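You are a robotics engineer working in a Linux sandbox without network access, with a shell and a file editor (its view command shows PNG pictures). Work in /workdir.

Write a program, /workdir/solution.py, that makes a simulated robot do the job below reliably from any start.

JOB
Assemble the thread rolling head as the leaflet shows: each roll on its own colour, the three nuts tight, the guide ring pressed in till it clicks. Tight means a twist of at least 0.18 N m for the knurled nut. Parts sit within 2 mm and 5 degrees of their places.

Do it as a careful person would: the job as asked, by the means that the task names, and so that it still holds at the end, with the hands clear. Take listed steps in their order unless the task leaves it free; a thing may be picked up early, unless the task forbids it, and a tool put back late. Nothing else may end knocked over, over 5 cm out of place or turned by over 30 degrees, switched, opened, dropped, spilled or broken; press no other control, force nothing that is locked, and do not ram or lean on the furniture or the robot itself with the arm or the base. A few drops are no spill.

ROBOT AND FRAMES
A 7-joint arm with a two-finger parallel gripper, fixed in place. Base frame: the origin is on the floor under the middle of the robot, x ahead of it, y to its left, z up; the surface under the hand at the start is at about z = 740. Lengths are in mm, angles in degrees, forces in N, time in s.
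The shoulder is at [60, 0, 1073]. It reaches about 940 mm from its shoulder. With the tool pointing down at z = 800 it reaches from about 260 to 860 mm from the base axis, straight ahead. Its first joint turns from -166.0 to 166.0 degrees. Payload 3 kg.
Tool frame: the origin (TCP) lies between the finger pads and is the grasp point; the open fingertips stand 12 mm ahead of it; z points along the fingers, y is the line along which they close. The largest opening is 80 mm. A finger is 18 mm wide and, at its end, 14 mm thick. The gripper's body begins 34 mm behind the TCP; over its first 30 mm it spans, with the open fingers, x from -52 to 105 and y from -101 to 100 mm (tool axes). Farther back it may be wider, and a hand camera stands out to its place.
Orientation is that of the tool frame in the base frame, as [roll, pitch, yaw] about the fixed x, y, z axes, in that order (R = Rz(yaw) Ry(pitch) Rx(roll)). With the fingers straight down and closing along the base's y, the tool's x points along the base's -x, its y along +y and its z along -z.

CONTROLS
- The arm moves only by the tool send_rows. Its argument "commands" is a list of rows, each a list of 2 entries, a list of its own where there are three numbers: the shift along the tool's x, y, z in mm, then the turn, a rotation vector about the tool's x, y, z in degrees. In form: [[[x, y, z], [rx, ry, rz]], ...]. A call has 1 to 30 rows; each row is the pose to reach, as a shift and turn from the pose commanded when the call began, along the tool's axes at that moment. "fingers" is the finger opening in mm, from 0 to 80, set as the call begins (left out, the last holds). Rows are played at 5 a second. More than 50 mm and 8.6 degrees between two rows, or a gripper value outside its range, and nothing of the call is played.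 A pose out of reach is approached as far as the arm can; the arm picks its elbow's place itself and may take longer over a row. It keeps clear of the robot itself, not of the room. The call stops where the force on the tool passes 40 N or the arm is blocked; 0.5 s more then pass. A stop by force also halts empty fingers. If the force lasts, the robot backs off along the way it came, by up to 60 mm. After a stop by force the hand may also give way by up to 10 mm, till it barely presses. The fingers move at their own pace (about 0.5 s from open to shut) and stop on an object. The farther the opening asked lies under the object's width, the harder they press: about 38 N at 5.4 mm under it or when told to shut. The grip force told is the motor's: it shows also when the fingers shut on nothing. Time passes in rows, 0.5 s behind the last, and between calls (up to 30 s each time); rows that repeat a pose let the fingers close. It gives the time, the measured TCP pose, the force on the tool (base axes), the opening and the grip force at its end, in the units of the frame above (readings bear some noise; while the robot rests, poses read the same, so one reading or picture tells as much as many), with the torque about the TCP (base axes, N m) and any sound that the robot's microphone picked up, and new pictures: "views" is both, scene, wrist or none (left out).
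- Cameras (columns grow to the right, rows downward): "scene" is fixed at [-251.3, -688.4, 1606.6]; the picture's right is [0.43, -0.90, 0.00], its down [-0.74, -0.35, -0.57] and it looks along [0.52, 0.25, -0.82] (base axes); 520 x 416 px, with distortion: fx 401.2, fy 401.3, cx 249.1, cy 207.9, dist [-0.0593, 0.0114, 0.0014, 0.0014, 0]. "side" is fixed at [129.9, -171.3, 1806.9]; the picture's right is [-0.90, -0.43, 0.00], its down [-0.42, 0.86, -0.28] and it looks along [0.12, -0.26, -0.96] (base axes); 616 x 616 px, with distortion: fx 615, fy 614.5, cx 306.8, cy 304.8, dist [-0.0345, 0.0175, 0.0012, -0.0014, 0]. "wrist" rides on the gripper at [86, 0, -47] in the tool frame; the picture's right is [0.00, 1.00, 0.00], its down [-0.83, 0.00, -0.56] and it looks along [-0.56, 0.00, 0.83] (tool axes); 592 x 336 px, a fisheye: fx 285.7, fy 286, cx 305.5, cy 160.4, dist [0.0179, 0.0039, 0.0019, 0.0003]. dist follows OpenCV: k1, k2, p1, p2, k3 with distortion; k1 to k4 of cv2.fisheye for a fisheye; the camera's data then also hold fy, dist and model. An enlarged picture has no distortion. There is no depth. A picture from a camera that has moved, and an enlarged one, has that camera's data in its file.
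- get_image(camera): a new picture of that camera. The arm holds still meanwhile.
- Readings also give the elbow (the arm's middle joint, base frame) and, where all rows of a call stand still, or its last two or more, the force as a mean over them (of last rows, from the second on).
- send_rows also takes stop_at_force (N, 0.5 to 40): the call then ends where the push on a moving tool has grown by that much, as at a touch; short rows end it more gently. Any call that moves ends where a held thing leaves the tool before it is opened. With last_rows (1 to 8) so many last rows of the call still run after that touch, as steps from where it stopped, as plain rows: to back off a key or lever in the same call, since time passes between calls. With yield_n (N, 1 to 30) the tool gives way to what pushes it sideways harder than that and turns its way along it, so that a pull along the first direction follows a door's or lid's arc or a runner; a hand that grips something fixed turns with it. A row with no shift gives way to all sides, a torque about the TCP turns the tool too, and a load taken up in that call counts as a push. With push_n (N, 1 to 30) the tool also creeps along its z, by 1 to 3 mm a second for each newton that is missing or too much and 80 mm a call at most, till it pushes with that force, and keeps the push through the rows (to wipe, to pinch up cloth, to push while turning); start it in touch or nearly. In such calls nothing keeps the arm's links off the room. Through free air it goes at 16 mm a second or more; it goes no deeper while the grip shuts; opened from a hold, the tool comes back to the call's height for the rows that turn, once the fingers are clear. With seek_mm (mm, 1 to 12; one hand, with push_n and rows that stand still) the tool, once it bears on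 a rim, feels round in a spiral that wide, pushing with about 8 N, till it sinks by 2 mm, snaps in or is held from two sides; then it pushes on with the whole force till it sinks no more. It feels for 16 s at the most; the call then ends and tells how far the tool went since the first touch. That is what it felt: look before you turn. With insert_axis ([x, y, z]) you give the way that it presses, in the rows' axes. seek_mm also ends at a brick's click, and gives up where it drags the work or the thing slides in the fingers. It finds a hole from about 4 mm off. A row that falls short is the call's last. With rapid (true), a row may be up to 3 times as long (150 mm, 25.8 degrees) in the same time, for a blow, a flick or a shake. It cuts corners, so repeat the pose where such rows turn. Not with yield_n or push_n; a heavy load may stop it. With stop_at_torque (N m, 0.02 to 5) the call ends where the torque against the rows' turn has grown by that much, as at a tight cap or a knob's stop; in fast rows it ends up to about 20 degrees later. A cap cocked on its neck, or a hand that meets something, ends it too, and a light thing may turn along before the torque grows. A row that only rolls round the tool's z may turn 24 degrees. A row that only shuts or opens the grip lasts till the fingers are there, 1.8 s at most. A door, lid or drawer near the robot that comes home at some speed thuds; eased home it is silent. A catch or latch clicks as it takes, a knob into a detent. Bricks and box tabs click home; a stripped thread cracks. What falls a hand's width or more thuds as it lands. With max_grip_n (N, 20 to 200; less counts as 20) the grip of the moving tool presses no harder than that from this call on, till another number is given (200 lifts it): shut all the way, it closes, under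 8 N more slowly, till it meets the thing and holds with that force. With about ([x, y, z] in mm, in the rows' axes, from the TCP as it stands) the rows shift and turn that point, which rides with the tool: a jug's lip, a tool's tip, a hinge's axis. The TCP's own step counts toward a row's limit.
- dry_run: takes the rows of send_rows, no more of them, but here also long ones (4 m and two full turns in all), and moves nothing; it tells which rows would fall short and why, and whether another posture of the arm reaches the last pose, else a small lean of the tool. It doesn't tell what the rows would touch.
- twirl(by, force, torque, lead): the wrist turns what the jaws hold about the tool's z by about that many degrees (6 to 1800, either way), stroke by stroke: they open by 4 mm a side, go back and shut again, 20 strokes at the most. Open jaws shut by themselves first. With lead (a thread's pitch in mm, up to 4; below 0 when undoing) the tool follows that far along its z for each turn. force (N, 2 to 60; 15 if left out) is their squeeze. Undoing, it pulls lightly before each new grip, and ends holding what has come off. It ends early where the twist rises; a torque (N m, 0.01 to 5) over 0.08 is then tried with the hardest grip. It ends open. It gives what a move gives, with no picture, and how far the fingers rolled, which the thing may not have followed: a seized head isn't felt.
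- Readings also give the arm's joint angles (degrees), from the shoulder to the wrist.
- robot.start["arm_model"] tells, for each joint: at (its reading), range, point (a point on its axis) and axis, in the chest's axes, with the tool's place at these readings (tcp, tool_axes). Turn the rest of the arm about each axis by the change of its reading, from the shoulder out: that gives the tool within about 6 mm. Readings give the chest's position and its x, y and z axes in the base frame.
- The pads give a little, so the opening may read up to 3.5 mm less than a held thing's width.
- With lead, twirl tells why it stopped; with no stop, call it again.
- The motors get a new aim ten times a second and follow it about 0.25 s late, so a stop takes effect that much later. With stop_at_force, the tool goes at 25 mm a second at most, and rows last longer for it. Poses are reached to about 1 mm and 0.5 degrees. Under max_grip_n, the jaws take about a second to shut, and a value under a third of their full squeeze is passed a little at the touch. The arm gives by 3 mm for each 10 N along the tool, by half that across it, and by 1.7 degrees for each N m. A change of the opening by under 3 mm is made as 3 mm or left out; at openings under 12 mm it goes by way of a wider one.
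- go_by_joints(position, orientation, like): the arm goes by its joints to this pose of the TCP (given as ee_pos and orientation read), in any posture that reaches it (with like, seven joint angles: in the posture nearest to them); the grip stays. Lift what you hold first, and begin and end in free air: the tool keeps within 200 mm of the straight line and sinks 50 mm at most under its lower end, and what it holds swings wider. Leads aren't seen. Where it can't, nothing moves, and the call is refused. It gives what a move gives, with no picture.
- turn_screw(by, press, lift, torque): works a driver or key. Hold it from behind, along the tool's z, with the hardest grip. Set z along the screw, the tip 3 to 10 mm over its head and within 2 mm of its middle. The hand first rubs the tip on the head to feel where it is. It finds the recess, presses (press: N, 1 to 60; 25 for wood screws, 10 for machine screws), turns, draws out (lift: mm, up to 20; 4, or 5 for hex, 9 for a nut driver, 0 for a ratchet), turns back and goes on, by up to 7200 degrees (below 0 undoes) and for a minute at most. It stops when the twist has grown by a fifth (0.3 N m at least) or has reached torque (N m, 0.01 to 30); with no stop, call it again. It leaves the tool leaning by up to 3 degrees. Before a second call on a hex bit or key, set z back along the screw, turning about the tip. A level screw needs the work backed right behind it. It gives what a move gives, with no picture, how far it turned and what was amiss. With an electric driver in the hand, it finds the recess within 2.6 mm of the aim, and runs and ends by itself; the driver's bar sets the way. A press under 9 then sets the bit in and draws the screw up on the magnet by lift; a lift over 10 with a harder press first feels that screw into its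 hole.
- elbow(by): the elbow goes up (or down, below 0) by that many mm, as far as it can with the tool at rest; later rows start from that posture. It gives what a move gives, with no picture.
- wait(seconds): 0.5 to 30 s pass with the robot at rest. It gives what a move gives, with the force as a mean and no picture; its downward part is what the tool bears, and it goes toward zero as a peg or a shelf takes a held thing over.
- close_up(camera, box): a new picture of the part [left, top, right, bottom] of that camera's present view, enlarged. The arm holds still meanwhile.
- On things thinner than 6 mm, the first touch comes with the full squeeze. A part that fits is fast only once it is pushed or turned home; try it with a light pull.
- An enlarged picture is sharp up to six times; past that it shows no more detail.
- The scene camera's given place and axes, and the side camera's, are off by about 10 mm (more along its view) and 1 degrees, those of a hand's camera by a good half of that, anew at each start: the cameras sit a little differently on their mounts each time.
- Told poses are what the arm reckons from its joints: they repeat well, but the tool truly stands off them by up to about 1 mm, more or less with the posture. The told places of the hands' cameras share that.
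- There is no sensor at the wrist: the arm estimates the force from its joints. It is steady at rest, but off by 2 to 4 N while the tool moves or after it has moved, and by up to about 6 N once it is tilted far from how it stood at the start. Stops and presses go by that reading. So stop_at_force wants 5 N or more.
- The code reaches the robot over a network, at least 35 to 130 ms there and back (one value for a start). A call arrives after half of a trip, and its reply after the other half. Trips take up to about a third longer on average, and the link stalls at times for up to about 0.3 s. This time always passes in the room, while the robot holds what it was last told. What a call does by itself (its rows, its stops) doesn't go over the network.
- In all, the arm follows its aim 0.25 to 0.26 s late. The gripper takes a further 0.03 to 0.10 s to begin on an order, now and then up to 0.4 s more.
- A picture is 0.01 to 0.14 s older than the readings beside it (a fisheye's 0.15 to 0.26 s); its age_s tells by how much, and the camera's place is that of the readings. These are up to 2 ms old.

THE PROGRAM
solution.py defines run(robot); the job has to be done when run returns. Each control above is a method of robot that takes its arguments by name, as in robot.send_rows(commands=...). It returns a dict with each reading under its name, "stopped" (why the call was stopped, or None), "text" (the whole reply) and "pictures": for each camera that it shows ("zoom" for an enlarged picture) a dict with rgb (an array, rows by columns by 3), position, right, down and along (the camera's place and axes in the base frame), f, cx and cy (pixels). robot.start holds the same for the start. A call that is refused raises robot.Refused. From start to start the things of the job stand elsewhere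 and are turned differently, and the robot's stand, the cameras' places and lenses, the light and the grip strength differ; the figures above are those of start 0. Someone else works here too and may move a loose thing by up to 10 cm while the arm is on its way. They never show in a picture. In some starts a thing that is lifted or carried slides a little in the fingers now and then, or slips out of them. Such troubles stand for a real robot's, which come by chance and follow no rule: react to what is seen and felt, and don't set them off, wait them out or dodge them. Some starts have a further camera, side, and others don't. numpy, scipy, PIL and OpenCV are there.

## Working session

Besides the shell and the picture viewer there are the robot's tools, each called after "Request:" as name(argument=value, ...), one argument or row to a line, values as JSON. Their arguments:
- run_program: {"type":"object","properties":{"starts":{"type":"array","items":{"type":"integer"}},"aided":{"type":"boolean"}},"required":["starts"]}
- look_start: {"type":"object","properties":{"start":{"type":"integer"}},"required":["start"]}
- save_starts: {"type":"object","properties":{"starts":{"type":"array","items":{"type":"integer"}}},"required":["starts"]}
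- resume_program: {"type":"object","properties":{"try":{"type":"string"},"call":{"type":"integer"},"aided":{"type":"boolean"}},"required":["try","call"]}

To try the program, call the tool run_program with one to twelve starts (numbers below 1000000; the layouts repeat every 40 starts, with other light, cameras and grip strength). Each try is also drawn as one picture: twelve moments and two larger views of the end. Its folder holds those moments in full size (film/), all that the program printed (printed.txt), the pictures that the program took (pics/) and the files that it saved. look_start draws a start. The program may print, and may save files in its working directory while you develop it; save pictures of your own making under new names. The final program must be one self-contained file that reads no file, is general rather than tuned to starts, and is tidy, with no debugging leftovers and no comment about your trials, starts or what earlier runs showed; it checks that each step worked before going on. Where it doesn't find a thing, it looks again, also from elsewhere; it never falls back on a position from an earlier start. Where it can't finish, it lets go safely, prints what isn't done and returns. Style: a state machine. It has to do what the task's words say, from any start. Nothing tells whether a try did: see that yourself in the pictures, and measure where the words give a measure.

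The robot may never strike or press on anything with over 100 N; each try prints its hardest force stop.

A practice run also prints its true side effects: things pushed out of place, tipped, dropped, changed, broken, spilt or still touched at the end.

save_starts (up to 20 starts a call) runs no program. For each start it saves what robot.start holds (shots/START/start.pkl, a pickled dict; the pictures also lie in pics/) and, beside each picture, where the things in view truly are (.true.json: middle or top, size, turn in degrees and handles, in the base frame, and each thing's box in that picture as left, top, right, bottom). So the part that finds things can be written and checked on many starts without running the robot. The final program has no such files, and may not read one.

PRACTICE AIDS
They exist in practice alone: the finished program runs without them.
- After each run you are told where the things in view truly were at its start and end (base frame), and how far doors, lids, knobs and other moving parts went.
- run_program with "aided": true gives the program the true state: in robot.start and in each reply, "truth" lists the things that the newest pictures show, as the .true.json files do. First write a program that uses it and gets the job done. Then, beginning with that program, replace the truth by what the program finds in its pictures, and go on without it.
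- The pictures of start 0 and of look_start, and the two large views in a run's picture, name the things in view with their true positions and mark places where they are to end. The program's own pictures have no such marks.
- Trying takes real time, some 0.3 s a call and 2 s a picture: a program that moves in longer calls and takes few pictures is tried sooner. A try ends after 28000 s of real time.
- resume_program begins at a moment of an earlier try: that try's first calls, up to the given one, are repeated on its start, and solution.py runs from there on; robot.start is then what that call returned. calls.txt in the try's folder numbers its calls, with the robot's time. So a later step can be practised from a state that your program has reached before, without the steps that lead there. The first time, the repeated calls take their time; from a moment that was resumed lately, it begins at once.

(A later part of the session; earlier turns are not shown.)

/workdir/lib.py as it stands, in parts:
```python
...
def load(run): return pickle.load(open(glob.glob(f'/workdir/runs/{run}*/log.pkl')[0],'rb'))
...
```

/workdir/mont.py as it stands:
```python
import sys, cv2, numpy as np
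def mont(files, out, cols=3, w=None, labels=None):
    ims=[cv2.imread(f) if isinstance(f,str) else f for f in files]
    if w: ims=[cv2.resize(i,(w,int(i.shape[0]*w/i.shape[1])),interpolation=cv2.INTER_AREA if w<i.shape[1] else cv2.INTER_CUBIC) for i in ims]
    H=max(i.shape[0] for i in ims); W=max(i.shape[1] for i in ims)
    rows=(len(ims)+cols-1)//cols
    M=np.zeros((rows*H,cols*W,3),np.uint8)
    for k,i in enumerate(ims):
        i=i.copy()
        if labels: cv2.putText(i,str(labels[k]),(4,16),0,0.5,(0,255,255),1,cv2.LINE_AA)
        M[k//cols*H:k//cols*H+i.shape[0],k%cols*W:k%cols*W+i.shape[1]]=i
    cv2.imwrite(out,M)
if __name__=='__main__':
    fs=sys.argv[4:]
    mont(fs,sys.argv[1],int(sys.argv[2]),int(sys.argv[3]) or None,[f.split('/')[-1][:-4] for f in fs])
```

```bash
cd /workdir && cat src/f_machine.py src/z_dev.py
```

```text
# ---------------------------------------------------------------- the job

CRUISE_HEIGHT = 195.0   # of the hand over the bench
THREAD_PITCH = 1.25
FIRM_TWIST = 0.22       # N m
HEADINGS = np.arange(-90, 181, 10)


@dataclass(eq=False)
class Step:
    """One part to fit: where it is to end, and the level at which it first meets the head."""
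    kind: Kind
    seat: np.ndarray
    mouth: float


def leaflet_steps(body):
    def steps(kinds, circle, first, foot, mouth):
        return [Step(kind, body @ pose(polar(circle, first + 120 * i, foot)), body[2, 3] + mouth)
                for i, kind in enumerate(kinds)]

    spindle_top = SPINDLE.height - SEAT_DEPTH
    plate_top = SLEEVE.height + PLATE_THICKNESS
    boss_top = SLEEVE.height + PLATE.height
    return (steps(3 * [SPINDLE], SEAT_CIRCLE, 0, -SEAT_DEPTH, 0)
            + steps(3 * [BUSH], SEAT_CIRCLE, 0, 0, spindle_top)
            + steps(ROLLS, SEAT_CIRCLE, 0, 0, spindle_top)
            + steps(3 * [SLEEVE], STUD_CIRCLE, 60, 0, STUD_LENGTH)
            + steps([PLATE], 0, 0, SLEEVE.height, STUD_LENGTH)
            + steps(3 * [NUT], STUD_CIRCLE, 60, plate_top, STUD_LENGTH)
            + steps([RING], 0, 0, boss_top - RING.shoulder + 0.3, boss_top))


def grasp_pose(part, heading, lean):
    cos, sin, _ = polar(1, abs(lean))
    height = part.kind.height - part.kind.grip_depth + FINGERTIP * cos + 9 * sin
    return hand_pose(apply(part.frame, height * Z), heading, lean)


def at_height(tool, z):
    return shifted(tool, (z - tool[2, 3]) * Z)


class Assembly:
    """The state machine: each state is a method that gives the next state, or None at the end."""

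    def __init__(self, robot):
        self.robot = robot
        self.arm = Arm(robot)
        self.body = self.bench = None
        self.steps = []
        self.part = None        # the part that the hand is after, or holds
        self.held = None        # its frame in the tool's, while it is held
        self.grasp = None
        self.opening = 80.0
        self.tries = 0
        self.twists = []

    @property
    def step(self):
        return self.steps[0]

    def run(self):
        state = self.find_head
        while state:
            try:
                state = state()
            except Trouble as trouble:
                print(f"{self.step.kind.name}: {trouble}")
                state = self.recover

    # ------------------------------------------------------------ getting about

    def travel(self, goal, **options):
        """Goes to the goal over the top of everything on the bench."""
        def waypoint(tool, z):
            radius = apart(tool[:3, 3], SHOULDER)
            inward = polar(np.clip(radius, 360, 740) - radius, azimuth(tool[:3, 3]))
            return shifted(at_height(tool, max(z, tool[2, 3])), inward)

        for z in BENCH_Z + CRUISE_HEIGHT + np.arange(0, 150, 30):
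            route = [at_height(self.arm.aim, max(z, self.arm.aim[2, 3])), waypoint(self.arm.aim, z),
                     waypoint(goal, z), at_height(goal, max(z, goal[2, 3]))]
            poses = [tool for leg in zip(route, route[1:]) for tool in between(*leg)]
            if not self.bench or min(self.bench.leaflet_gap(apply(tool, HAND)).min() for tool in poses) > 15:
                break
        self.arm.move(*route, goal, **options)

    def look_at(self, target, heading, leans, distance, half):
        """A picture of the target with the first of the leans that is in reach, or None."""
        for lean in leans:
            tool = viewing_pose(target, heading, lean, distance)
            if reachable(tool):
                self.travel(tool)
                return self.arm.look(target, half)
        return None

    # ------------------------------------------------------------ getting to know the bench

    def find_head(self):
        picture = self.robot.start["pictures"]["scene"]
        self.body = find_body(View(picture), BENCH_Z + FACE_HEIGHT, (-500, -1000), (1000, 1000))
        return self.calibrate

    def calibrate(self):
        sightings = []
        for heading, lean, distance in ((0, -20, 300), (0, -30, 200), (-90, -10, 190), (0, 5, 200), (100, -10, 190)):
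            centre = self.body[:3, 3]
            view = self.look_at(centre, heading, (lean,), distance, 130 if distance > 250 else 100)
            body = view and find_body(view, centre[2], centre - 110, centre + 110)
            if body is not None:
                self.body = body
                pixels = [seat_pixel(view, apply(body, polar(SEAT_CIRCLE, 120 * i)), colour)
                          for i, colour in enumerate(COLOURS)]
                if all(pixel is not None for pixel in pixels):
                    sightings.append((view, self.arm.tool, np.array(pixels)))
        self.arm.mount, self.body, misfit = solve_mount(sightings, self.body)
        self.bench = Bench(self.body)
        self.steps = leaflet_steps(self.body)
        return self.survey

    def survey(self):
        views = []
        for across in (345, 115, -115, -345):
            target = apply(self.body, [-25, across, -FACE_HEIGHT])
            heading = wrap(bearing(self.body[:3, 0]) + 180 - azimuth(target))
            views.append(self.look_at(target, heading, (-20, -10, 0, 10, -30), 430, 160))
        views = [view for view in views if view]
        for view in views:
            self.bench.map_ground(view)
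        self.bench.map_fixtures()
        for view in views:
            self.bench.observe(view)
        self.bench.map_clutter()
        return self.choose

    # ------------------------------------------------------------ picking up

    def plan_grasp(self, part):
        """The heading, lean and opening that leave the most room round the hand, or None."""
        best, plan = -np.inf, None
        for lean in (0, -10, 10, -20, 20, -25, 25, -30, -35, -40):
            for heading in HEADINGS:
                tool = grasp_pose(part, heading, lean)
                if not all(reachable(shifted(tool, rise * Z)) for rise in (0, 100, 170)):
                    continue
                for slack in (16, 9):
                    fingers, hand = self.bench.room(tool, part.kind.width + slack, part)
                    merit = (3 * min(fingers, 6) + min(hand, 20) + slack / 2
                             - (8 + abs(lean) / 3) * bool(lean) - abs(heading - 20) / 60)
                    if fingers > 0.5 and hand > 6 and merit > best:
                        best, plan = merit, (heading, lean, part.kind.width + slack)
            if best > 36:
                break
        return plan

    def choose(self):
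        if not self.steps:
            return self.finish
        parts = [part for part in self.bench.loose if part.kind is self.step.kind]
        if not parts:
            raise Trouble("not found")
        self.part = min(parts, key=lambda part: apart(part.middle, self.body[:3, 3]))
        return self.approach

    def approach(self):
        heading, lean, self.opening = self.plan_grasp(self.part)
        kind = self.part.kind
        hover = shifted(grasp_pose(self.part, heading, lean), (kind.grip_depth + 40) * Z)
        self.travel(hover, fingers=self.opening)
        seen = self.bench.observe(self.arm.look(self.part.middle, 165 if kind is PLATE else 130))
        seen = [part for part in seen if part.kind is kind and apart(part.middle, self.part.middle) < 8]
        if not seen:
            raise Trouble("not seen")
        self.bench.loose = [part for part in self.bench.loose if not overlap(part, seen[0])] + seen[:1]
        self.part = seen[0]
        self.grasp = grasp_pose(self.part, heading, lean)
        return self.grip

    def grip(self):
        arm, kind = self.arm, self.part.kind
        above = shifted(self.grasp, (kind.grip_depth + 5) * Z)
        arm.move(above)
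        if arm.lower(kind.grip_depth + 5, 10, 4):
            raise Trouble("the fingers met something")
        arm.fingers(0)
        if not kind.width - 4.5 < arm.width < kind.width + 1.5:
            raise Trouble("the grip is wrong")
        self.held = np.linalg.inv(arm.tool) @ self.part.frame
        self.held[1, 3] = 0
        self.bench.loose.remove(self.part)
        return self.relay if angle_between(arm.tool[:3, 2], -Z) > 5 else self.carry

    def relay(self):
        """Sets a part that was only in reach of the leaning hand down where it can be taken upright."""
        arm, bench, kind = self.arm, self.bench, self.part.kind
        spots = bench.grid[::8, ::8].reshape(-1, 3)
        spots = spots[(abs(apart(spots, SHOULDER) - 560) < 170) & bench.cells(bench.bare, spots)]
        spots = spots[bench.gap(spots + Z) > kind.extent + 30]
        for spot in sorted(spots, key=lambda spot: apart(spot, self.part.middle)):
            spin = turn(Z, azimuth(spot) - azimuth(self.part.middle))
            frame = pose(spot, spin @ self.part.frame[:3, :3])
            tool = frame @ np.linalg.inv(self.held)
            rim = spot + polar(kind.extent + 25, np.arange(0, 360, 20))
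            if bench.cells(bench.bare, rim).all() and reachable(tool) and min(bench.room(tool, self.opening)) > 12:
                break
        else:
            raise Trouble("no free place")
        self.travel(shifted(tool, 12 * Z))
        arm.lower(12.5, 7, 1.5)
        arm.fingers(self.opening)
        arm.move(shifted(arm.aim, (kind.grip_depth + 20) * Z))
        self.held, self.part = None, Part(kind, frame)
        bench.loose.append(self.part)
        return self.approach

    # ------------------------------------------------------------ fitting

    def seated_tool(self, yaw):
        """The tool pose at which the held part sits in its place, turned there by yaw."""
        return self.step.seat @ pose(np.zeros(3), turn(Z, yaw)) @ np.linalg.inv(self.held)

    def plan_fit(self):
        """The turn of the part in its place, and how far over it the fingers have to let go."""
        kind = self.part.kind
        best, plan = -np.inf, None
        for yaw in range(0, 360, 120 if kind is PLATE else 5):
            tool = self.seated_tool(yaw)
            heading = heading_of(tool)
            if not (-100 <= heading <= 190 and reachable(tool)):
                continue
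            for short in range(0, 20, 2):
                fingers, hand = self.bench.room(shifted(tool, short * Z), kind.width + 5)
                merit = min(fingers, 6) + min(hand, 15) / 3 - short - abs(heading - 20) / 60
                if kind is PLATE or fingers > 1 and hand > 5:
                    if merit > best:
                        best, plan = merit, (yaw, short)
                    break
        return plan

    def over_mouth(self, yaw, gap):
        return shifted(self.seated_tool(yaw), (self.step.mouth + gap - self.step.seat[2, 3]) * Z)

    def carry(self):
        self.yaw, self.short = self.plan_fit()
        clear = self.body[2, 3] + STUD_LENGTH + 15 - self.step.mouth
        self.travel(self.over_mouth(self.yaw, clear))
        return self.align

    def measure_hold(self):
        """Looks how the part lies in the fingers now."""
        arm, kind = self.arm, self.part.kind
        if not self.holding():
            raise Trouble("the part has slipped out")
        frame = arm.tool @ self.held
        edges = Edges(arm.look(frame[:3, 3], 165 if kind is PLATE else 100 if kind.radius > 15 else 75))
        x, y, z = arm.tool[:3, :3].T
        spins = (Z,) if kind is PLATE else ()
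        match, found = edges.refine(kind, frame, (np.cross(y, Z), y), spins)
        tilted = [swung(shifted(frame, -5 * Z), turn(y, tilt), arm.tool[:3, 3]) for tilt in range(-12, 13, 3)]
        _, slid = edges.search(kind, tilted, (np.cross(y, Z), Z), 8)
        slid_match, slid = edges.refine(kind, slid, (x, y, z), (y, *spins))
        self.report(edges, kind, frame, found, match)
        self.report(edges, kind, frame, slid, slid_match)
        if slid_match > match + 0.08:
            match, found = slid_match, slid
        if match < 0.4:
            raise Trouble("the part is not seen in the fingers")
        self.held = np.linalg.inv(arm.tool) @ found

    def holding(self):
        return self.held is not None and -4.5 < self.arm.width - self.part.kind.width < 1.5

    def align(self):
        self.measure_hold()
        self.yaw, self.short = self.plan_fit()
        self.arm.move(self.over_mouth(self.yaw, 15), self.over_mouth(self.yaw, 3))
        return self.insert

    def insert(self):
        arm, kind = self.arm, self.part.kind
        stop = self.seated_tool(self.yaw)[2, 3] + self.short + kind.rest
        arm.lower(arm.tool[2, 3] - stop + (0 if self.short else 1.5), 8)
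        print("  left", round(arm.tool[2, 3] - stop, 1), arm.reply["force"], "short", self.short)
        if arm.tool[2, 3] - stop > 1.5:
            arm.feel_in(4, 10)
            print("  seek left", round(arm.tool[2, 3] - stop, 1), arm.reply["force"], arm.reply["text"].split("\n")[-1])
        if arm.tool[2, 3] - stop > 1.5 + 10 * 0:
            raise Trouble("the part does not go in")
        return self.tighten if kind is NUT else self.release

    def tighten(self):
        """Runs the nut down stroke by stroke, until the fingers slip on it against a firm twist."""
        arm, seat = self.arm, self.step.seat[:3, 3]
        lowest = seat[2] + NUT.height - NUT.grip_depth + FINGERTIP
        self.held = None
        firm = turned = 0
        while firm < 3:
            if turned > 360 * (NUT.rest / THREAD_PITCH + 5):
                raise Trouble("the nut does not get tight")
            if heading_of(arm.aim) < -50:
                arm.roll(heading_of(arm.aim) - 165, 0, NUT.width + 8)
            stroke = 11 if firm else heading_of(arm.aim) + 70
            arm.roll(stroke, np.clip(arm.aim[2, 3] - lowest, 0, THREAD_PITCH * stroke / 360), 0)
            if arm.width < NUT.width - 4.5:
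                raise Trouble("the nut is not on its stud")
            turned += max(stroke, 40)
            firm += arm.reply["moment"][2] > FIRM_TWIST
            self.twists.append(arm.reply["moment"][2])
        print("  twists", self.twists[-12:], turned)
        self.twists = []
        return self.release

    def release(self):
        arm, kind = self.arm, self.part.kind
        arm.fingers(kind.width + 6)
        self.held = None
        arm.move(at_height(arm.aim, self.body[2, 3] + 100))
        return self.press if kind is RING else self.check

    def press(self):
        """Presses the ring home with the fingertips."""
        arm = self.arm
        top = self.step.seat[2, 3] + RING.height
        arm.move(pose([*self.step.seat[:2, 3], top + FINGERTIP + 14], hand_axes(bearing(arm.aim[:3, 1]) - 90)), fingers=16)
        arm.lower(16, 7, 1.5)
        contact = arm.aim
        clicked = False
        for squeeze in (5, 7, 8.5, 10, 11.5, 13):
            stopped = arm.play([halfway(arm.aim, shifted(contact, -squeeze * Z), share) for share in (0.33, 0.67, 1)])
            clicked = arm.clicked
            print("  press", round(arm.tool[2, 3] - FINGERTIP - top, 1), arm.reply["force"], clicked)
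            if stopped or clicked or arm.reply["force"][2] > 33:
                break
        arm.move(shifted(contact, 10 * Z), at_height(contact, self.body[2, 3] + 100))
        arm.fingers(60)
        return self.check

    def height_in_place(self, step):
        """How far the part stands over its seat, or None where it is not seen there."""
        edges = Edges(self.arm.look(apply(step.seat, step.kind.height * Z), 130 if step.kind is PLATE else 70))
        crown = step.kind if step.kind is PLATE else step.kind.crown
        _, found = edges.search(crown, [shifted(step.seat, 8 * Z)], (Z,), 12)
        match, found = edges.refine(crown, found, (Z, self.arm.tool[:3, 1]))
        print(f"  check {match:.2f}", (found[:3, 3] - step.seat[:3, 3]).round(1))
        return found[2, 3] - step.seat[2, 3] if match > 0.45 else None

    def check(self):
        height = self.height_in_place(self.step)
        self.bench.fitted.append(Part(self.step.kind, self.step.seat))
        self.steps.pop(0)
        self.tries = 0
        return self.choose

    def finish(self):
        self.arm.move(at_height(self.arm.aim, self.bench.z + CRUISE_HEIGHT + 50))
        return None

    def recover(self):
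        arm = self.arm
        self.tries += 1
        if self.tries > 2:
            return None
        if self.holding():
            return self.carry
        self.held = None
        arm.move(at_height(arm.aim, max(arm.aim[2, 3], self.bench.z + CRUISE_HEIGHT)))
        arm.fingers(80)
        self.bench.loose = []
        return self.survey


def run(robot):
    Assembly(robot).run()
import pickle, traceback, base64, zlib, sys, time


class Logged:
    def __init__(self, robot):
        self.robot, self.start, self.Refused = robot, robot.start, robot.Refused
        self.calls = []
        self.state = ''

    def __getattr__(self, name):
        def call(**kw):
            r = getattr(self.robot, name)(**kw)
            self.calls.append((self.state, name, kw, {k: v for k, v in r.items() if k != 'pictures'}))
            if r.get('stopped') and 'stop_at_force' not in kw or 'heard' in r['text']:
                print('  !', len(self.calls), self.state, r.get('ee_pos'), r.get('grip_width'), r.get('stopped'), r.get('heard'))
            return r
        return call


DEV_TEXT = 330
STOP_AT = None
RESUME = None


def snapshot(m):
    def enc(o):
        if isinstance(o, Part): return ('Part', o.kind.name, o.frame, o.sureness)
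        if isinstance(o, Step): return ('Step', o.kind.name, o.seat, o.mouth)
        if isinstance(o, list): return [enc(x) for x in o]
        return o
    d = {k: enc(v) for k, v in m.__dict__.items() if k not in ('robot', 'arm', 'bench') and not callable(v)}
    b = m.bench and {k: enc(v) for k, v in m.bench.__dict__.items() if k not in ('grid', 'clutter_gap')}
    return zlib.compress(pickle.dumps((d, b, m.arm.mount, {k: m.arm.lens[k] for k in ('f', 'cx', 'cy')})))


def restore(m, blob):
    K = {k.name: k for k in KINDS}
    def dec(o):
        if isinstance(o, tuple) and isinstance(o[0], str) and o[0] == 'Part': return Part(K[o[1]], o[2], o[3])
        if isinstance(o, tuple) and isinstance(o[0], str) and o[0] == 'Step': return Step(K[o[1]], o[2], o[3])
        if isinstance(o, list): return [dec(x) for x in o]
        return o
    d, b, m.arm.mount, lens = pickle.loads(zlib.decompress(blob))
    m.__dict__.update({k: dec(v) for k, v in d.items()})
    if b:
        m.bench = Bench(m.body)
        m.bench.__dict__.update({k: dec(v) for k, v in b.items()})
        m.bench.map_clutter()
        for p in m.bench.loose:
            if m.part is not None and p.kind is m.part.kind and np.allclose(p.frame, m.part.frame): m.part = p


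def report(self, edges, kind, frame, found, match):
    t = self.arm.tool
    d = t[:3, :3].T @ (found[:3, 3] - frame[:3, 3])
    w = t[:3, :3].T @ Rotation.from_matrix(found[:3, :3] @ frame[:3, :3].T).as_rotvec(degrees=True)
    print(f'  inhand {match:.2f}', d.round(2), w.round(1), 'w', self.arm.width)


Assembly.report = report


def run(robot):
    log = Logged(robot)
    views, snaps = [], []
    if RESUME:
        log.start = dict(robot.get_image(camera='wrist'))
        log.start.update({k: v for k, v in robot.wait(seconds=0.5).items() if k != 'pictures'})
    m = Assembly(log)
    look = m.arm.look
    def logged_look(*a, **k):
        v = look(*a, **k)
        views.append(dict(call=len(log.calls), state=log.state, png=cv2.imencode('.png', v.rgb.astype(np.uint8))[1], f=v.focal, c=v.centre,
                          position=v.position, axes=v.axes, tool=m.arm.tool, width=m.arm.width, held=m.held,
                          kind=m.part and m.part.kind.name, frame=m.part and m.part.frame, seat=m.steps[0].seat if m.steps else None))
        return v
    m.arm.look = logged_look
    first = 'find_head'
    if RESUME:
        first, blob = RESUME
        restore(m, base64.b85decode(blob))
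    out = open('dev.txt', 'w'); real = sys.stdout; sys.stdout = out
    names = [n for n in STATES if hasattr(Assembly, n)]
    def wrapped(name):
        f = getattr(Assembly, name)
        def g():
            log.state = name
            snaps.append((len(log.calls), name, len(m.steps), snapshot(m)))
            if name in LOUD: print(f'{name} c{len(log.calls)} t{m.arm.reply["time_s"]:.0f}', m.steps[0].kind.name if m.steps else '', flush=True)
            if STOP_AT and STOP_AT(name, m): raise SystemExit
            return f(m)
        g.__name__ = name
        return g
    for n in names: setattr(m, n, wrapped(n))
    if RESUME: m.find_head = getattr(m, first)
    try:
        m.run()
    except SystemExit:
        pass
    except Exception:
        traceback.print_exc(file=sys.stdout, limit=-3)
    print('END', 'steps left', len(m.steps))
    sys.stdout = real; out.close()
    print(''.join([l[:150] + '\n' for l in open('dev.txt').read().split('\n') if l and not l.startswith(('  ', 'choose', 'survey', 'relay', 'finish')) or l.startswith('  !')][-14:]), end='')
    pickle.dump(dict(calls=log.calls, views=views, snaps=snaps, truth=robot.start.get('truth')), open('log.pkl', 'wb'))


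STATES = 'find_head calibrate survey choose search approach grip relay carry align insert tighten press release check finish recover right_part put_down inspect'.split()
LOUD = ('survey', 'choose', 'relay', 'search', 'recover', 'finish')
```

```bash
cd /workdir && cat lib.py t_app.py t_det.py; ls runs runs/012*; cat runs/012_start1/dev.txt | tail -60
```

```text
import pickle,sys,time,json,glob,build
exec(build.src)
np.set_printoptions(suppress=True,linewidth=170,precision=2)
from mont import mont
def overlay(v,kind,frame,size=None,px=450,label=None):
    p,t=visible_edges(kind,frame,v); uv=v.project(apply(frame,p))
    c=(uv.min(0)+uv.max(0))/2 if len(uv) else v.centre; h=size or (int(np.abs(uv-c).max()*1.15+12) if len(uv) else 200)
    k=px/(2*h); M=np.array([[k,0,px/2-k*c[0]],[0,k,px/2-k*c[1]]])
    im=cv2.warpAffine(v.rgb.astype(np.uint8)[...,::-1].copy(),M,(px,px),flags=cv2.INTER_CUBIC)
    for q in uv@M[:,:2].T+M[:,2]: cv2.circle(im,tuple(np.round(q*16).astype(int)),16,(255,0,255),-1,cv2.LINE_AA,4)
    if label: cv2.putText(im,label,(3,14),0,0.42,(0,255,255),1,cv2.LINE_AA)
    return im
def truth(s): return json.load(open(f'shots/{s}/pics/000_scene.true.json'))['things']
KN={k.name:k for k in KINDS}
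def load(run): return pickle.load(open(glob.glob(f'/workdir/runs/{run}*/log.pkl')[0],'rb'))
def view_of(d):
    v=View(dict(rgb=cv2.imdecode(d['png'],1),f=d['f'],cx=d['c'][0],cy=d['c'][1]),d['position'],d['axes'])
    for f in finger_points(d['width']): v.hide(apply(d['tool'],f),4)
    return v
def bgr(v): return v.rgb.astype(np.uint8)[...,::-1].copy()
def dots(im,v,kind,frame,col=(255,0,255)):
    p,t=visible_edges(kind,frame,v)
    for q in v.project(apply(frame,p)): cv2.circle(im,tuple(np.round(q*16).astype(int)),18,col,-1,cv2.LINE_AA,4)
    return im
from lib import *
ims=[]
for run in sys.argv[1:]:
    L=load(run); seen=set()
    bad=[s[0] for s in L['snaps'] if s[1]=='recover']
    for d in L['views']:
        if d['state']=='approach' and d['call'] in bad and (d['kind'],tuple(np.round(d['frame'][:2,3]/20))) not in seen:
            seen.add((d['kind'],tuple(np.round(d['frame'][:2,3]/20))))
            v=view_of(d); k=KN[d['kind']]; looks=materials(v); E=Edges(v)
            print(run,d['call'],k.name,[(round(float(p.sureness),2),round(float(apart(p.middle,d['frame'][:3,3])),1),round(float(E.fit_standing(k,p.frame)[0]),2)) for p in candidates(k,v,looks,740)],'direct',round(float(E.fit_standing(k,d['frame'])[0]),2))
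            pal=dict(mat=(0,90,0),steel=(255,255,255),black=(255,0,255),gold=(0,200,255),red=(0,0,255),blue=(255,80,0))
            ims+=[dots(bgr(v),v,k,d['frame']),np.clip(sum(looks[k][...,None]*np.array(pal[k]) for k in pal),0,255).astype(np.uint8)]
mont(ims,'v/a.png',6,320)
from lib import *
ims=[]
for s in (2,4,5,11,14,17):
    L=pickle.load(open(f'runs/006_start{s}/log.pkl','rb')); m,b=pickle.load(open(f'runs/006_start{s}/cal.pkl','rb'))
    B=Bench(b); t=time.time(); T=truth(s); low=[]; V=[]
    for l in L[6:10]:
        tool=pose(l['p'],l['R']); v=mounted_view(l['cam'],tool,m)
        for f in finger_points(80): v.hide(apply(tool,f),6)
        B.map_ground(v); V.append(v)
    ok=B.map_fixtures(); t0=time.time()-t
    for v in V:
        for p in B.observe(v):
            e=min((apart(p.middle,th['centre']) for th in T if th['name']==p.kind.name),default=0)
            if e>3 and p.kind is not PLATE or e>14 or p.sureness<0.65: low.append((p.kind.name[-7:],round(float(p.sureness),2),round(float(e))))
    B.map_clutter()
    print(s,round(t0,1),round(time.time()-t,1),len(B.loose),ok,B.leaflet and round(B.leaflet[1]),low[:14])
    print('   missing',[th['name'] for th in T if not any(p.kind.name==th['name'] and apart(p.middle,th['centre'])<14 for p in B.loose)])
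    im=np.dstack([B.white*120,B.bare*100+B.table*40,(B.clutter_gap<0)*200]).astype(np.uint8)
    for p in B.loose: cv2.circle(im,tuple(((p.middle[:2]-B.grid[0,0,:2])/2).astype(int)),int(p.kind.extent/2)+1,(255,255,255),1)
    if B.leaflet:
        q=apply(B.leaflet[0],[[0,-B.leaflet[1],0],[0,B.leaflet[1],0]]); q=((q[:,:2]-B.grid[0,0,:2])/2).astype(int); cv2.line(im,tuple(q[0]),tuple(q[1]),(0,255,255),1)
    ims.append(im)
mont(ims,'v/a.png',3,520)
runs:
002_start0
003_start6
004_start0
005_start0
006_start11
006_start14
006_start17
006_start2
006_start4
006_start5
007_start2
008_start2
009_start2
010_start2
011_start2
012_start0
012_start1
012_start3
012_start5

runs/012_start0:
calls.txt
dev.txt
film
film.png
log.pkl
pics
printed.txt
solution.py

runs/012_start1:
calls.txt
dev.txt
film
film.png
log.pkl
pics
printed.txt
solution.py

runs/012_start3:
calls.txt
dev.txt
film
film.png
log.pkl
pics
printed.txt
solution.py

runs/012_start5:
calls.txt
dev.txt
film
film.png
log.pkl
pics
printed.txt
solution.py
  left 0.1 [-0.7, -2.1, 1.4] short 0
  check 0.64 [ 0.2 -0.   0.8]
choose c118 t206 blue thread roll
  ! 124 carry [347.3, 418.6, 935.4] 0.0 stopped in row 12: the held thing left the tool; the commanded pose is now the measured one thud
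blue thread roll: the arm did not get there (stopped in row 12: the held thing left the tool; the commanded pose is now the measured one)
recover c124 t218 blue thread roll
survey c126 t220 blue thread roll
choose c134 t233 blue thread roll
  inhand 0.57 [ 0.17  0.2  -0.  ] [0. 0. 0.] w 43.4
  inhand 0.59 [-0.4   0.25  0.27] [-0.  -0.1 -0. ] w 43.4
  left 0.2 [-0.4, -0.7, 1.5] short 0
  check 0.54 [ 0.1 -0.1  1.6]
choose c148 t261 yellow thread roll
yellow thread roll: not seen
recover c150 t266 yellow thread roll
survey c152 t268 yellow thread roll
choose c161 t283 yellow thread roll
  inhand 0.63 [ 0.18  0.23 -0.  ] [0. 0. 0.] w 43.9
  inhand 0.63 [-0.02  0.22 -0.05] [ 0.  -0.3  0. ] w 43.9
  left -0.5 [-0.6, -1.3, -0.4] short 12
  check 0.75 [ 0.3 -0.   0.3]
choose c175 t310 spacer sleeve
  inhand 0.45 [-0.06  0.12  0.  ] [0. 0. 0.] w 14.9
  inhand 0.45 [-0.93  0.19  0.44] [ 0.  -1.9  0. ] w 14.9
  left -0.0 [-1.8, -2.0, 4.4] short 0
  check 0.49 [0.1 0.  1.2]
choose c189 t338 spacer sleeve
  inhand 0.68 [-0.37  0.37  0.  ] [0. 0. 0.] w 15.1
  inhand 0.66 [-0.33  0.35 -0.34] [-0.  -3.1  0. ] w 15.1
  left -0.3 [-0.3, 0.2, 4.1] short 0
  check 0.55 [ 0.  -0.   0.7]
choose c201 t363 spacer sleeve
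  inhand 0.50 [ 0.12  0.21 -0.  ] [0. 0. 0.] w 14.9
  inhand 0.50 [-0.67  0.27  0.5 ] [-0.  -1.1 -0. ] w 14.9
  left 0.1 [0.2, -2.0, 2.0] short 0
  check 0.57 [0.  0.2 0.4]
choose c214 t395 head plate
  inhand 0.64 [0.11 0.18 0.  ] [-0.   0.   0.4] w 38.2
  inhand 0.64 [0.12 0.18 0.01] [-0.   0.   0.4] w 38.2
  left 0.0 [0.6, -0.3, -0.8] short 0
  check 0.65 [ 0.3 -0.2  0.6]
choose c227 t416 knurled nut
  inhand 0.46 [0.07 0.22 0.  ] [0. 0. 0.] w 24.7
  inhand 0.46 [-0.18  0.21  0.13] [ 0. -0. -0.] w 24.7
  left -0.4 [-0.8, -2.0, 4.7] short 0
  ! 257 tighten [466.1, 345.2, 864.4] 24.5 stopped in row 8: the force on the tool passed its limit at 40 N (the readings are from after the stop); the commanded pose is now the measured one None
knurled nut: the hand met something while it turned
recover c257 t505 knurled nut
  ! 258 recover [466.6, 345.7, 930.7] 0.0 stopped in row 3: the held thing left the tool; the commanded pose is now the measured one None
knurled nut: the arm did not get there (stopped in row 3: the held thing left the tool; the commanded pose is now the measured one)
recover c258 t506 knurled nut
survey c260 t508 knurled nut
choose c269 t522 knurled nut
  inhand 0.49 [ 0.21  0.24 -0.  ] [0. 0. 0.] w 24.8
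  inhand 0.49 [ 1.03  0.22 -0.3 ] [0.  0.4 0. ] w 24.8
  left 8.7 [-1.8, -1.6, 1.8] short 0
  seek left 8.7 [-2.7, -2.4, 8.6] stops so far: 1, the hardest at 40 N
knurled nut: the part does not go in
recover c280 t559 knurled nut
END steps left 4
```

View /workdir/start0/pics/000_scene.png

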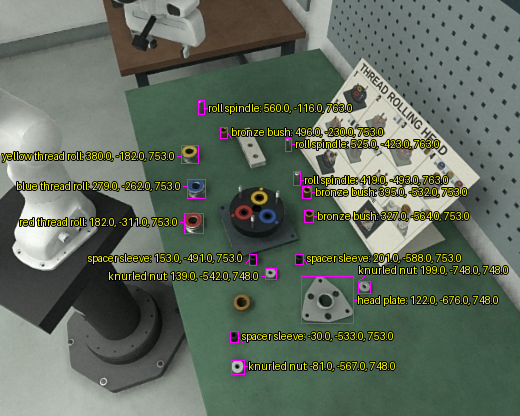

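```bash
cd /workdir && cat > t_j.py <<'E'
from lib import *
for run in sys.argv[1:]:
    L=load(run); C=[c for c in L['calls'] if 'ee_pos' in c[3]]
    if run==sys.argv[1]: print(C[0][3].keys())
    k=[k for k in C[0][3] if 'joint' in k][0]
    J=np.array([c[3][k] for c in C]); E=np.array([c[3]['elbow'] for c in C])
    print(run,'min',J.min(0).round(),'max',J.max(0).round(),'elbow z',E[:,2].min(), 'n',len(C))
    print('  q1,q3:',[(int(j[0]),int(j[1]),int(j[2])) for j in J[::max(1,len(J)//14)]])
E
python3 t_j.py 008_start2 012_start0 012_start1 012_start3 012_start5
python3 - <<'E'
from lib import *
L=load('012_start1')
for i in range(117,125):
    s,n,kw,r=L['calls'][i]
    print(i+1,s,n,len(kw.get('commands',[])),r.get('time_s'),r.get('ee_pos'),r.get('grip_width'))
print(L['calls'][123][3]['text'])
print(L['calls'][256][3]['text'])
for i in range(240,257):
    s,n,kw,r=L['calls'][i]
    print(i+1,s,n,kw.get('commands',[0])[-1],r.get('time_s'),r.get('ee_pos'),r.get('grip_width'),r.get('force'),r.get('moment'))
E
```

```text
dict_keys(['stopped', 'text', 'time_s', 'ee_pos', 'orientation', 'force', 'mean force', 'moment', 'grip_width', 'finger_force', 'joint angles', 'elbow', "joints allow a turn about the tool's z of", 'chest position', 'chest axes', 'truth'])
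008_start2 min [ 28.  -7. -83.  48. -13.   6. -97.] max [122.  77.  -6. 167.  46.  94.  72.] elbow z 1079.9 n 235
  q1,q3: [(51, 5, -18), (71, 18, -13), (63, 2, -26), (68, 23, -35), (76, 13, -38), (67, 12, -32), (63, 20, -30), (72, 15, -34), (65, 11, -31), (61, 19, -29), (67, 14, -29), (75, 13, -45), (42, 55, -38), (34, 76, -35), (28, 57, -39)]
012_start0 min [ -63.  -58. -144.   58.  -48.   11. -193.] max [ 68.  60. -19. 164.  74. 105.  72.] elbow z 1187.0 n 127
  q1,q3: [(-32, 6, -35), (-21, 13, -58), (-21, 17, -42), (-24, 26, -41), (-9, 11, -53), (-41, 23, -24), (-38, 49, -32), (-8, 54, -55), (32, 35, -55), (17, 13, -73), (28, 11, -68), (29, 9, -51), (27, -58, -112), (57, -29, -142), (58, -28, -143)]
012_start1 min [  -1.  -17.  -24.   51.  -24.    4. -149.] max [ 77.  70.  41. 160.  22.  95.  74.] elbow z 1101.0 n 213
  q1,q3: [(47, 15, -7), (48, 52, -2), (59, 47, 1), (52, 24, -4), (71, 42, 3), (57, 26, -8), (68, 21, 2), (50, 21, -7), (77, 32, 7), (45, 14, -5), (32, 24, -11), (27, 21, 17), (0, 21, 39), (12, 18, 26), (17, 15, 22)]
012_start3 min [ 14.  -1. -17.  69. -17.  27. -85.] max [ 56.  33.  16. 144.  16.  94.  76.] elbow z 1294.9 n 33
  q1,q3: [(30, 10, 3), (33, 6, -1), (32, 0, 1), (31, 5, 4), (18, 33, -17), (33, 9, -9), (56, 11, 13), (51, 18, -3), (51, 5, -3), (17, 32, -14), (42, 2, 4), (48, 15, -1), (48, 5, 0), (14, 32, -10), (26, 9, -2), (54, 11, 15), (44, 18, 2)]
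012_start5 min [ 27.   4. -77.  71.  -4.  18. -94.] max [124.  44. -27. 148.  40.  90.  65.] elbow z 1267.0 n 63
  q1,q3: [(58, 14, -38), (67, 4, -42), (27, 40, -47), (79, 13, -41), (76, 14, -53), (74, 13, -51), (29, 42, -51), (103, 7, -46), (30, 43, -53), (106, 8, -49), (75, 36, -32), (66, 35, -45), (105, 13, -51), (103, 9, -70), (107, 14, -54), (109, 12, -77)]
118 check close_up 0 None None None
119 approach send_rows 15 209.7 [195.1, 405.0, 818.4] 60.7
120 approach close_up 0 None None None
121 grip send_rows 3 211.0 [194.1, 404.9, 783.2] 60.7
122 grip send_rows 5 212.6 [195.0, 405.0, 763.8] 60.7
123 grip send_rows 1 214.0 [194.9, 404.7, 763.7] 44.6
124 carry send_rows 20 217.8 [347.3, 418.6, 935.4] 0.0
125 recover send_rows 2 218.7 [347.1, 418.7, 935.6] 0.0
time_s: 217.8
ee_pos: [347.3, 418.6, 935.4]
orientation: [180.0, 0.1, -112.8]
force: [-1.0, -1.4, 0.6]
moment: [0.08, 0.15, -0.08]
grip_width: 0.0
finger_force: 34.5
joint angles: [55.5, 4.6, 0.0, 135.0, 0.0, 40.3, -11.7]
elbow: [121.0, 89.0, 1381.0]
joints allow a turn about the tool's z of: [130.0, -200.0]
chest position: [-0.1, -0.1, 1072.9]
chest axes: [[1.0, -0.0001, 0.0], [0.0001, 1.0, 0.0001], [0.0, -0.0001, 1.0]]
heard: thud
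stopped in row 12: the held thing left the tool; the commanded pose is now the measured one
time_s: 504.9
ee_pos: [466.1, 345.2, 864.4]
orientation: [-179.9, -0.2, -45.1]
force: [2.1, 0.3, 1.1]
moment: [-0.25, 0.36, 0.17]
grip_width: 24.5
finger_force: 45.6
joint angles: [12.9, 18.8, 26.6, 130.6, -15.5, 33.3, -83.6]
elbow: [219.2, 73.8, 1348.0]
joints allow a turn about the tool's z of: [250.0, -150.0]
chest position: [-0.1, -0.0, 1072.9]
chest axes: [[1.0, 0.0, 0.0], [0.0, 1.0, 0.0], [0.0, 0.0, 1.0]]
stops so far: 1, the hardest at 40 N
stopped in row 8: the force on the tool passed its limit at 40 N (the readings are from after the stop); the commanded pose is now the measured one
241 tighten send_rows [[0, 0, np.float64(0.8159728703881908)], [0, 0, np.float64(235.00018667179893)]] 447.4 [465.6, 345.8, 868.9] 24.5 [-1.3, -1.1, 1.1] [0.15, -0.09, -0.08]
242 tighten send_rows [[0, 0, np.float64(0.0)], [0, 0, np.float64(-235.0001866717989)]] 451.2 [465.9, 345.8, 869.4] 34.4 [-1.7, 0.2, 1.1] [-0.08, 0.02, -0.16]
243 tighten send_rows [[0, 0, np.float64(0.8159728703881908)], [0, 0, np.float64(235.00018667179893)]] 454.9 [465.7, 345.7, 868.6] 24.7 [-0.9, -1.7, 0.4] [0.26, 0.03, -0.12]
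244 tighten send_rows [[0, 0, np.float64(0.0)], [0, 0, np.float64(-235.0001866717989)]] 458.6 [466.4, 345.2, 868.2] 34.6 [-0.2, -0.9, 1.8] [0.1, 0.14, -0.05]
245 tighten send_rows [[0, 0, np.float64(0.8159728703881908)], [0, 0, np.float64(235.00018667179893)]] 462.1 [465.6, 345.6, 866.8] 24.8 [0.1, -0.7, 2.3] [0.31, 0.17, -0.1]
246 tighten send_rows [[0, 0, np.float64(0.0)], [0, 0, np.float64(-235.0001866717989)]] 465.5 [465.3, 346.3, 867.1] 33.8 [-0.7, -1.4, 1.5] [-0.05, 0.08, -0.06]
247 tighten send_rows [[0, 0, np.float64(0.8159728703881908)], [0, 0, np.float64(235.00018667179893)]] 469.2 [465.8, 345.8, 866.2] 24.8 [-0.1, -1.6, 1.1] [0.12, 0.13, -0.04]
248 tighten send_rows [[0, 0, np.float64(0.0)], [0, 0, np.float64(-235.0001866717989)]] 472.7 [466.0, 345.7, 866.7] 33.8 [-0.2, -1.2, 1.5] [0.09, 0.24, -0.07]
249 tighten send_rows [[0, 0, np.float64(0.8159728703881908)], [0, 0, np.float64(235.00018667179893)]] 476.3 [465.4, 345.6, 866.2] 24.8 [-0.1, -0.4, 0.5] [0.06, 0.19, -0.14]
250 tighten send_rows [[0, 0, np.float64(0.0)], [0, 0, np.float64(-235.0001866717989)]] 479.8 [465.2, 345.8, 866.2] 33.8 [-0.1, -2.8, 0.3] [0.19, 0.28, -0.11]
251 tighten send_rows [[0, 0, np.float64(0.8159728703881908)], [0, 0, np.float64(235.00018667179893)]] 483.4 [465.9, 345.3, 864.7] 24.5 [-1.5, -0.6, 0.4] [-0.02, 0.07, -0.21]
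252 tighten send_rows [[0, 0, np.float64(0.0)], [0, 0, np.float64(-235.0001866717989)]] 486.9 [465.6, 345.5, 865.0] 34.6 [0.0, 0.0, 1.6] [0.0, 0.12, -0.15]
253 tighten send_rows [[0, 0, np.float64(0.16827041032604484)], [0, 0, np.float64(235.00018667179899)]] 491.2 [465.8, 345.7, 863.9] 24.5 [-1.6, 0.9, 1.6] [-0.14, -0.02, -0.26]
254 tighten send_rows [[0, 0, np.float64(0.0)], [0, 0, np.float64(-235.00018667179899)]] 494.6 [466.0, 345.3, 865.8] 34.4 [-0.2, -0.7, 1.2] [0.11, 0.27, -0.18]
255 tighten send_rows [[0, 0, np.float64(0.0)], [0, 0, np.float64(235.00018667179899)]] 498.1 [465.8, 345.7, 865.3] 24.8 [-1.3, -2.8, 1.4] [0.11, 0.2, -0.05]
256 tighten send_rows [[0, 0, np.float64(0.0)], [0, 0, np.float64(-235.00018667179899)]] 502.6 [466.2, 345.7, 864.9] 33.8 [-0.5, -1.6, 1.6] [0.07, 0.07, -0.13]
257 tighten send_rows [[0, 0, np.float64(0.0)], [0, 0, np.float64(235.00018667179893)]] 504.9 [466.1, 345.2, 864.4] 24.5 [2.1, 0.3, 1.1] [-0.25, 0.36, 0.17]
```

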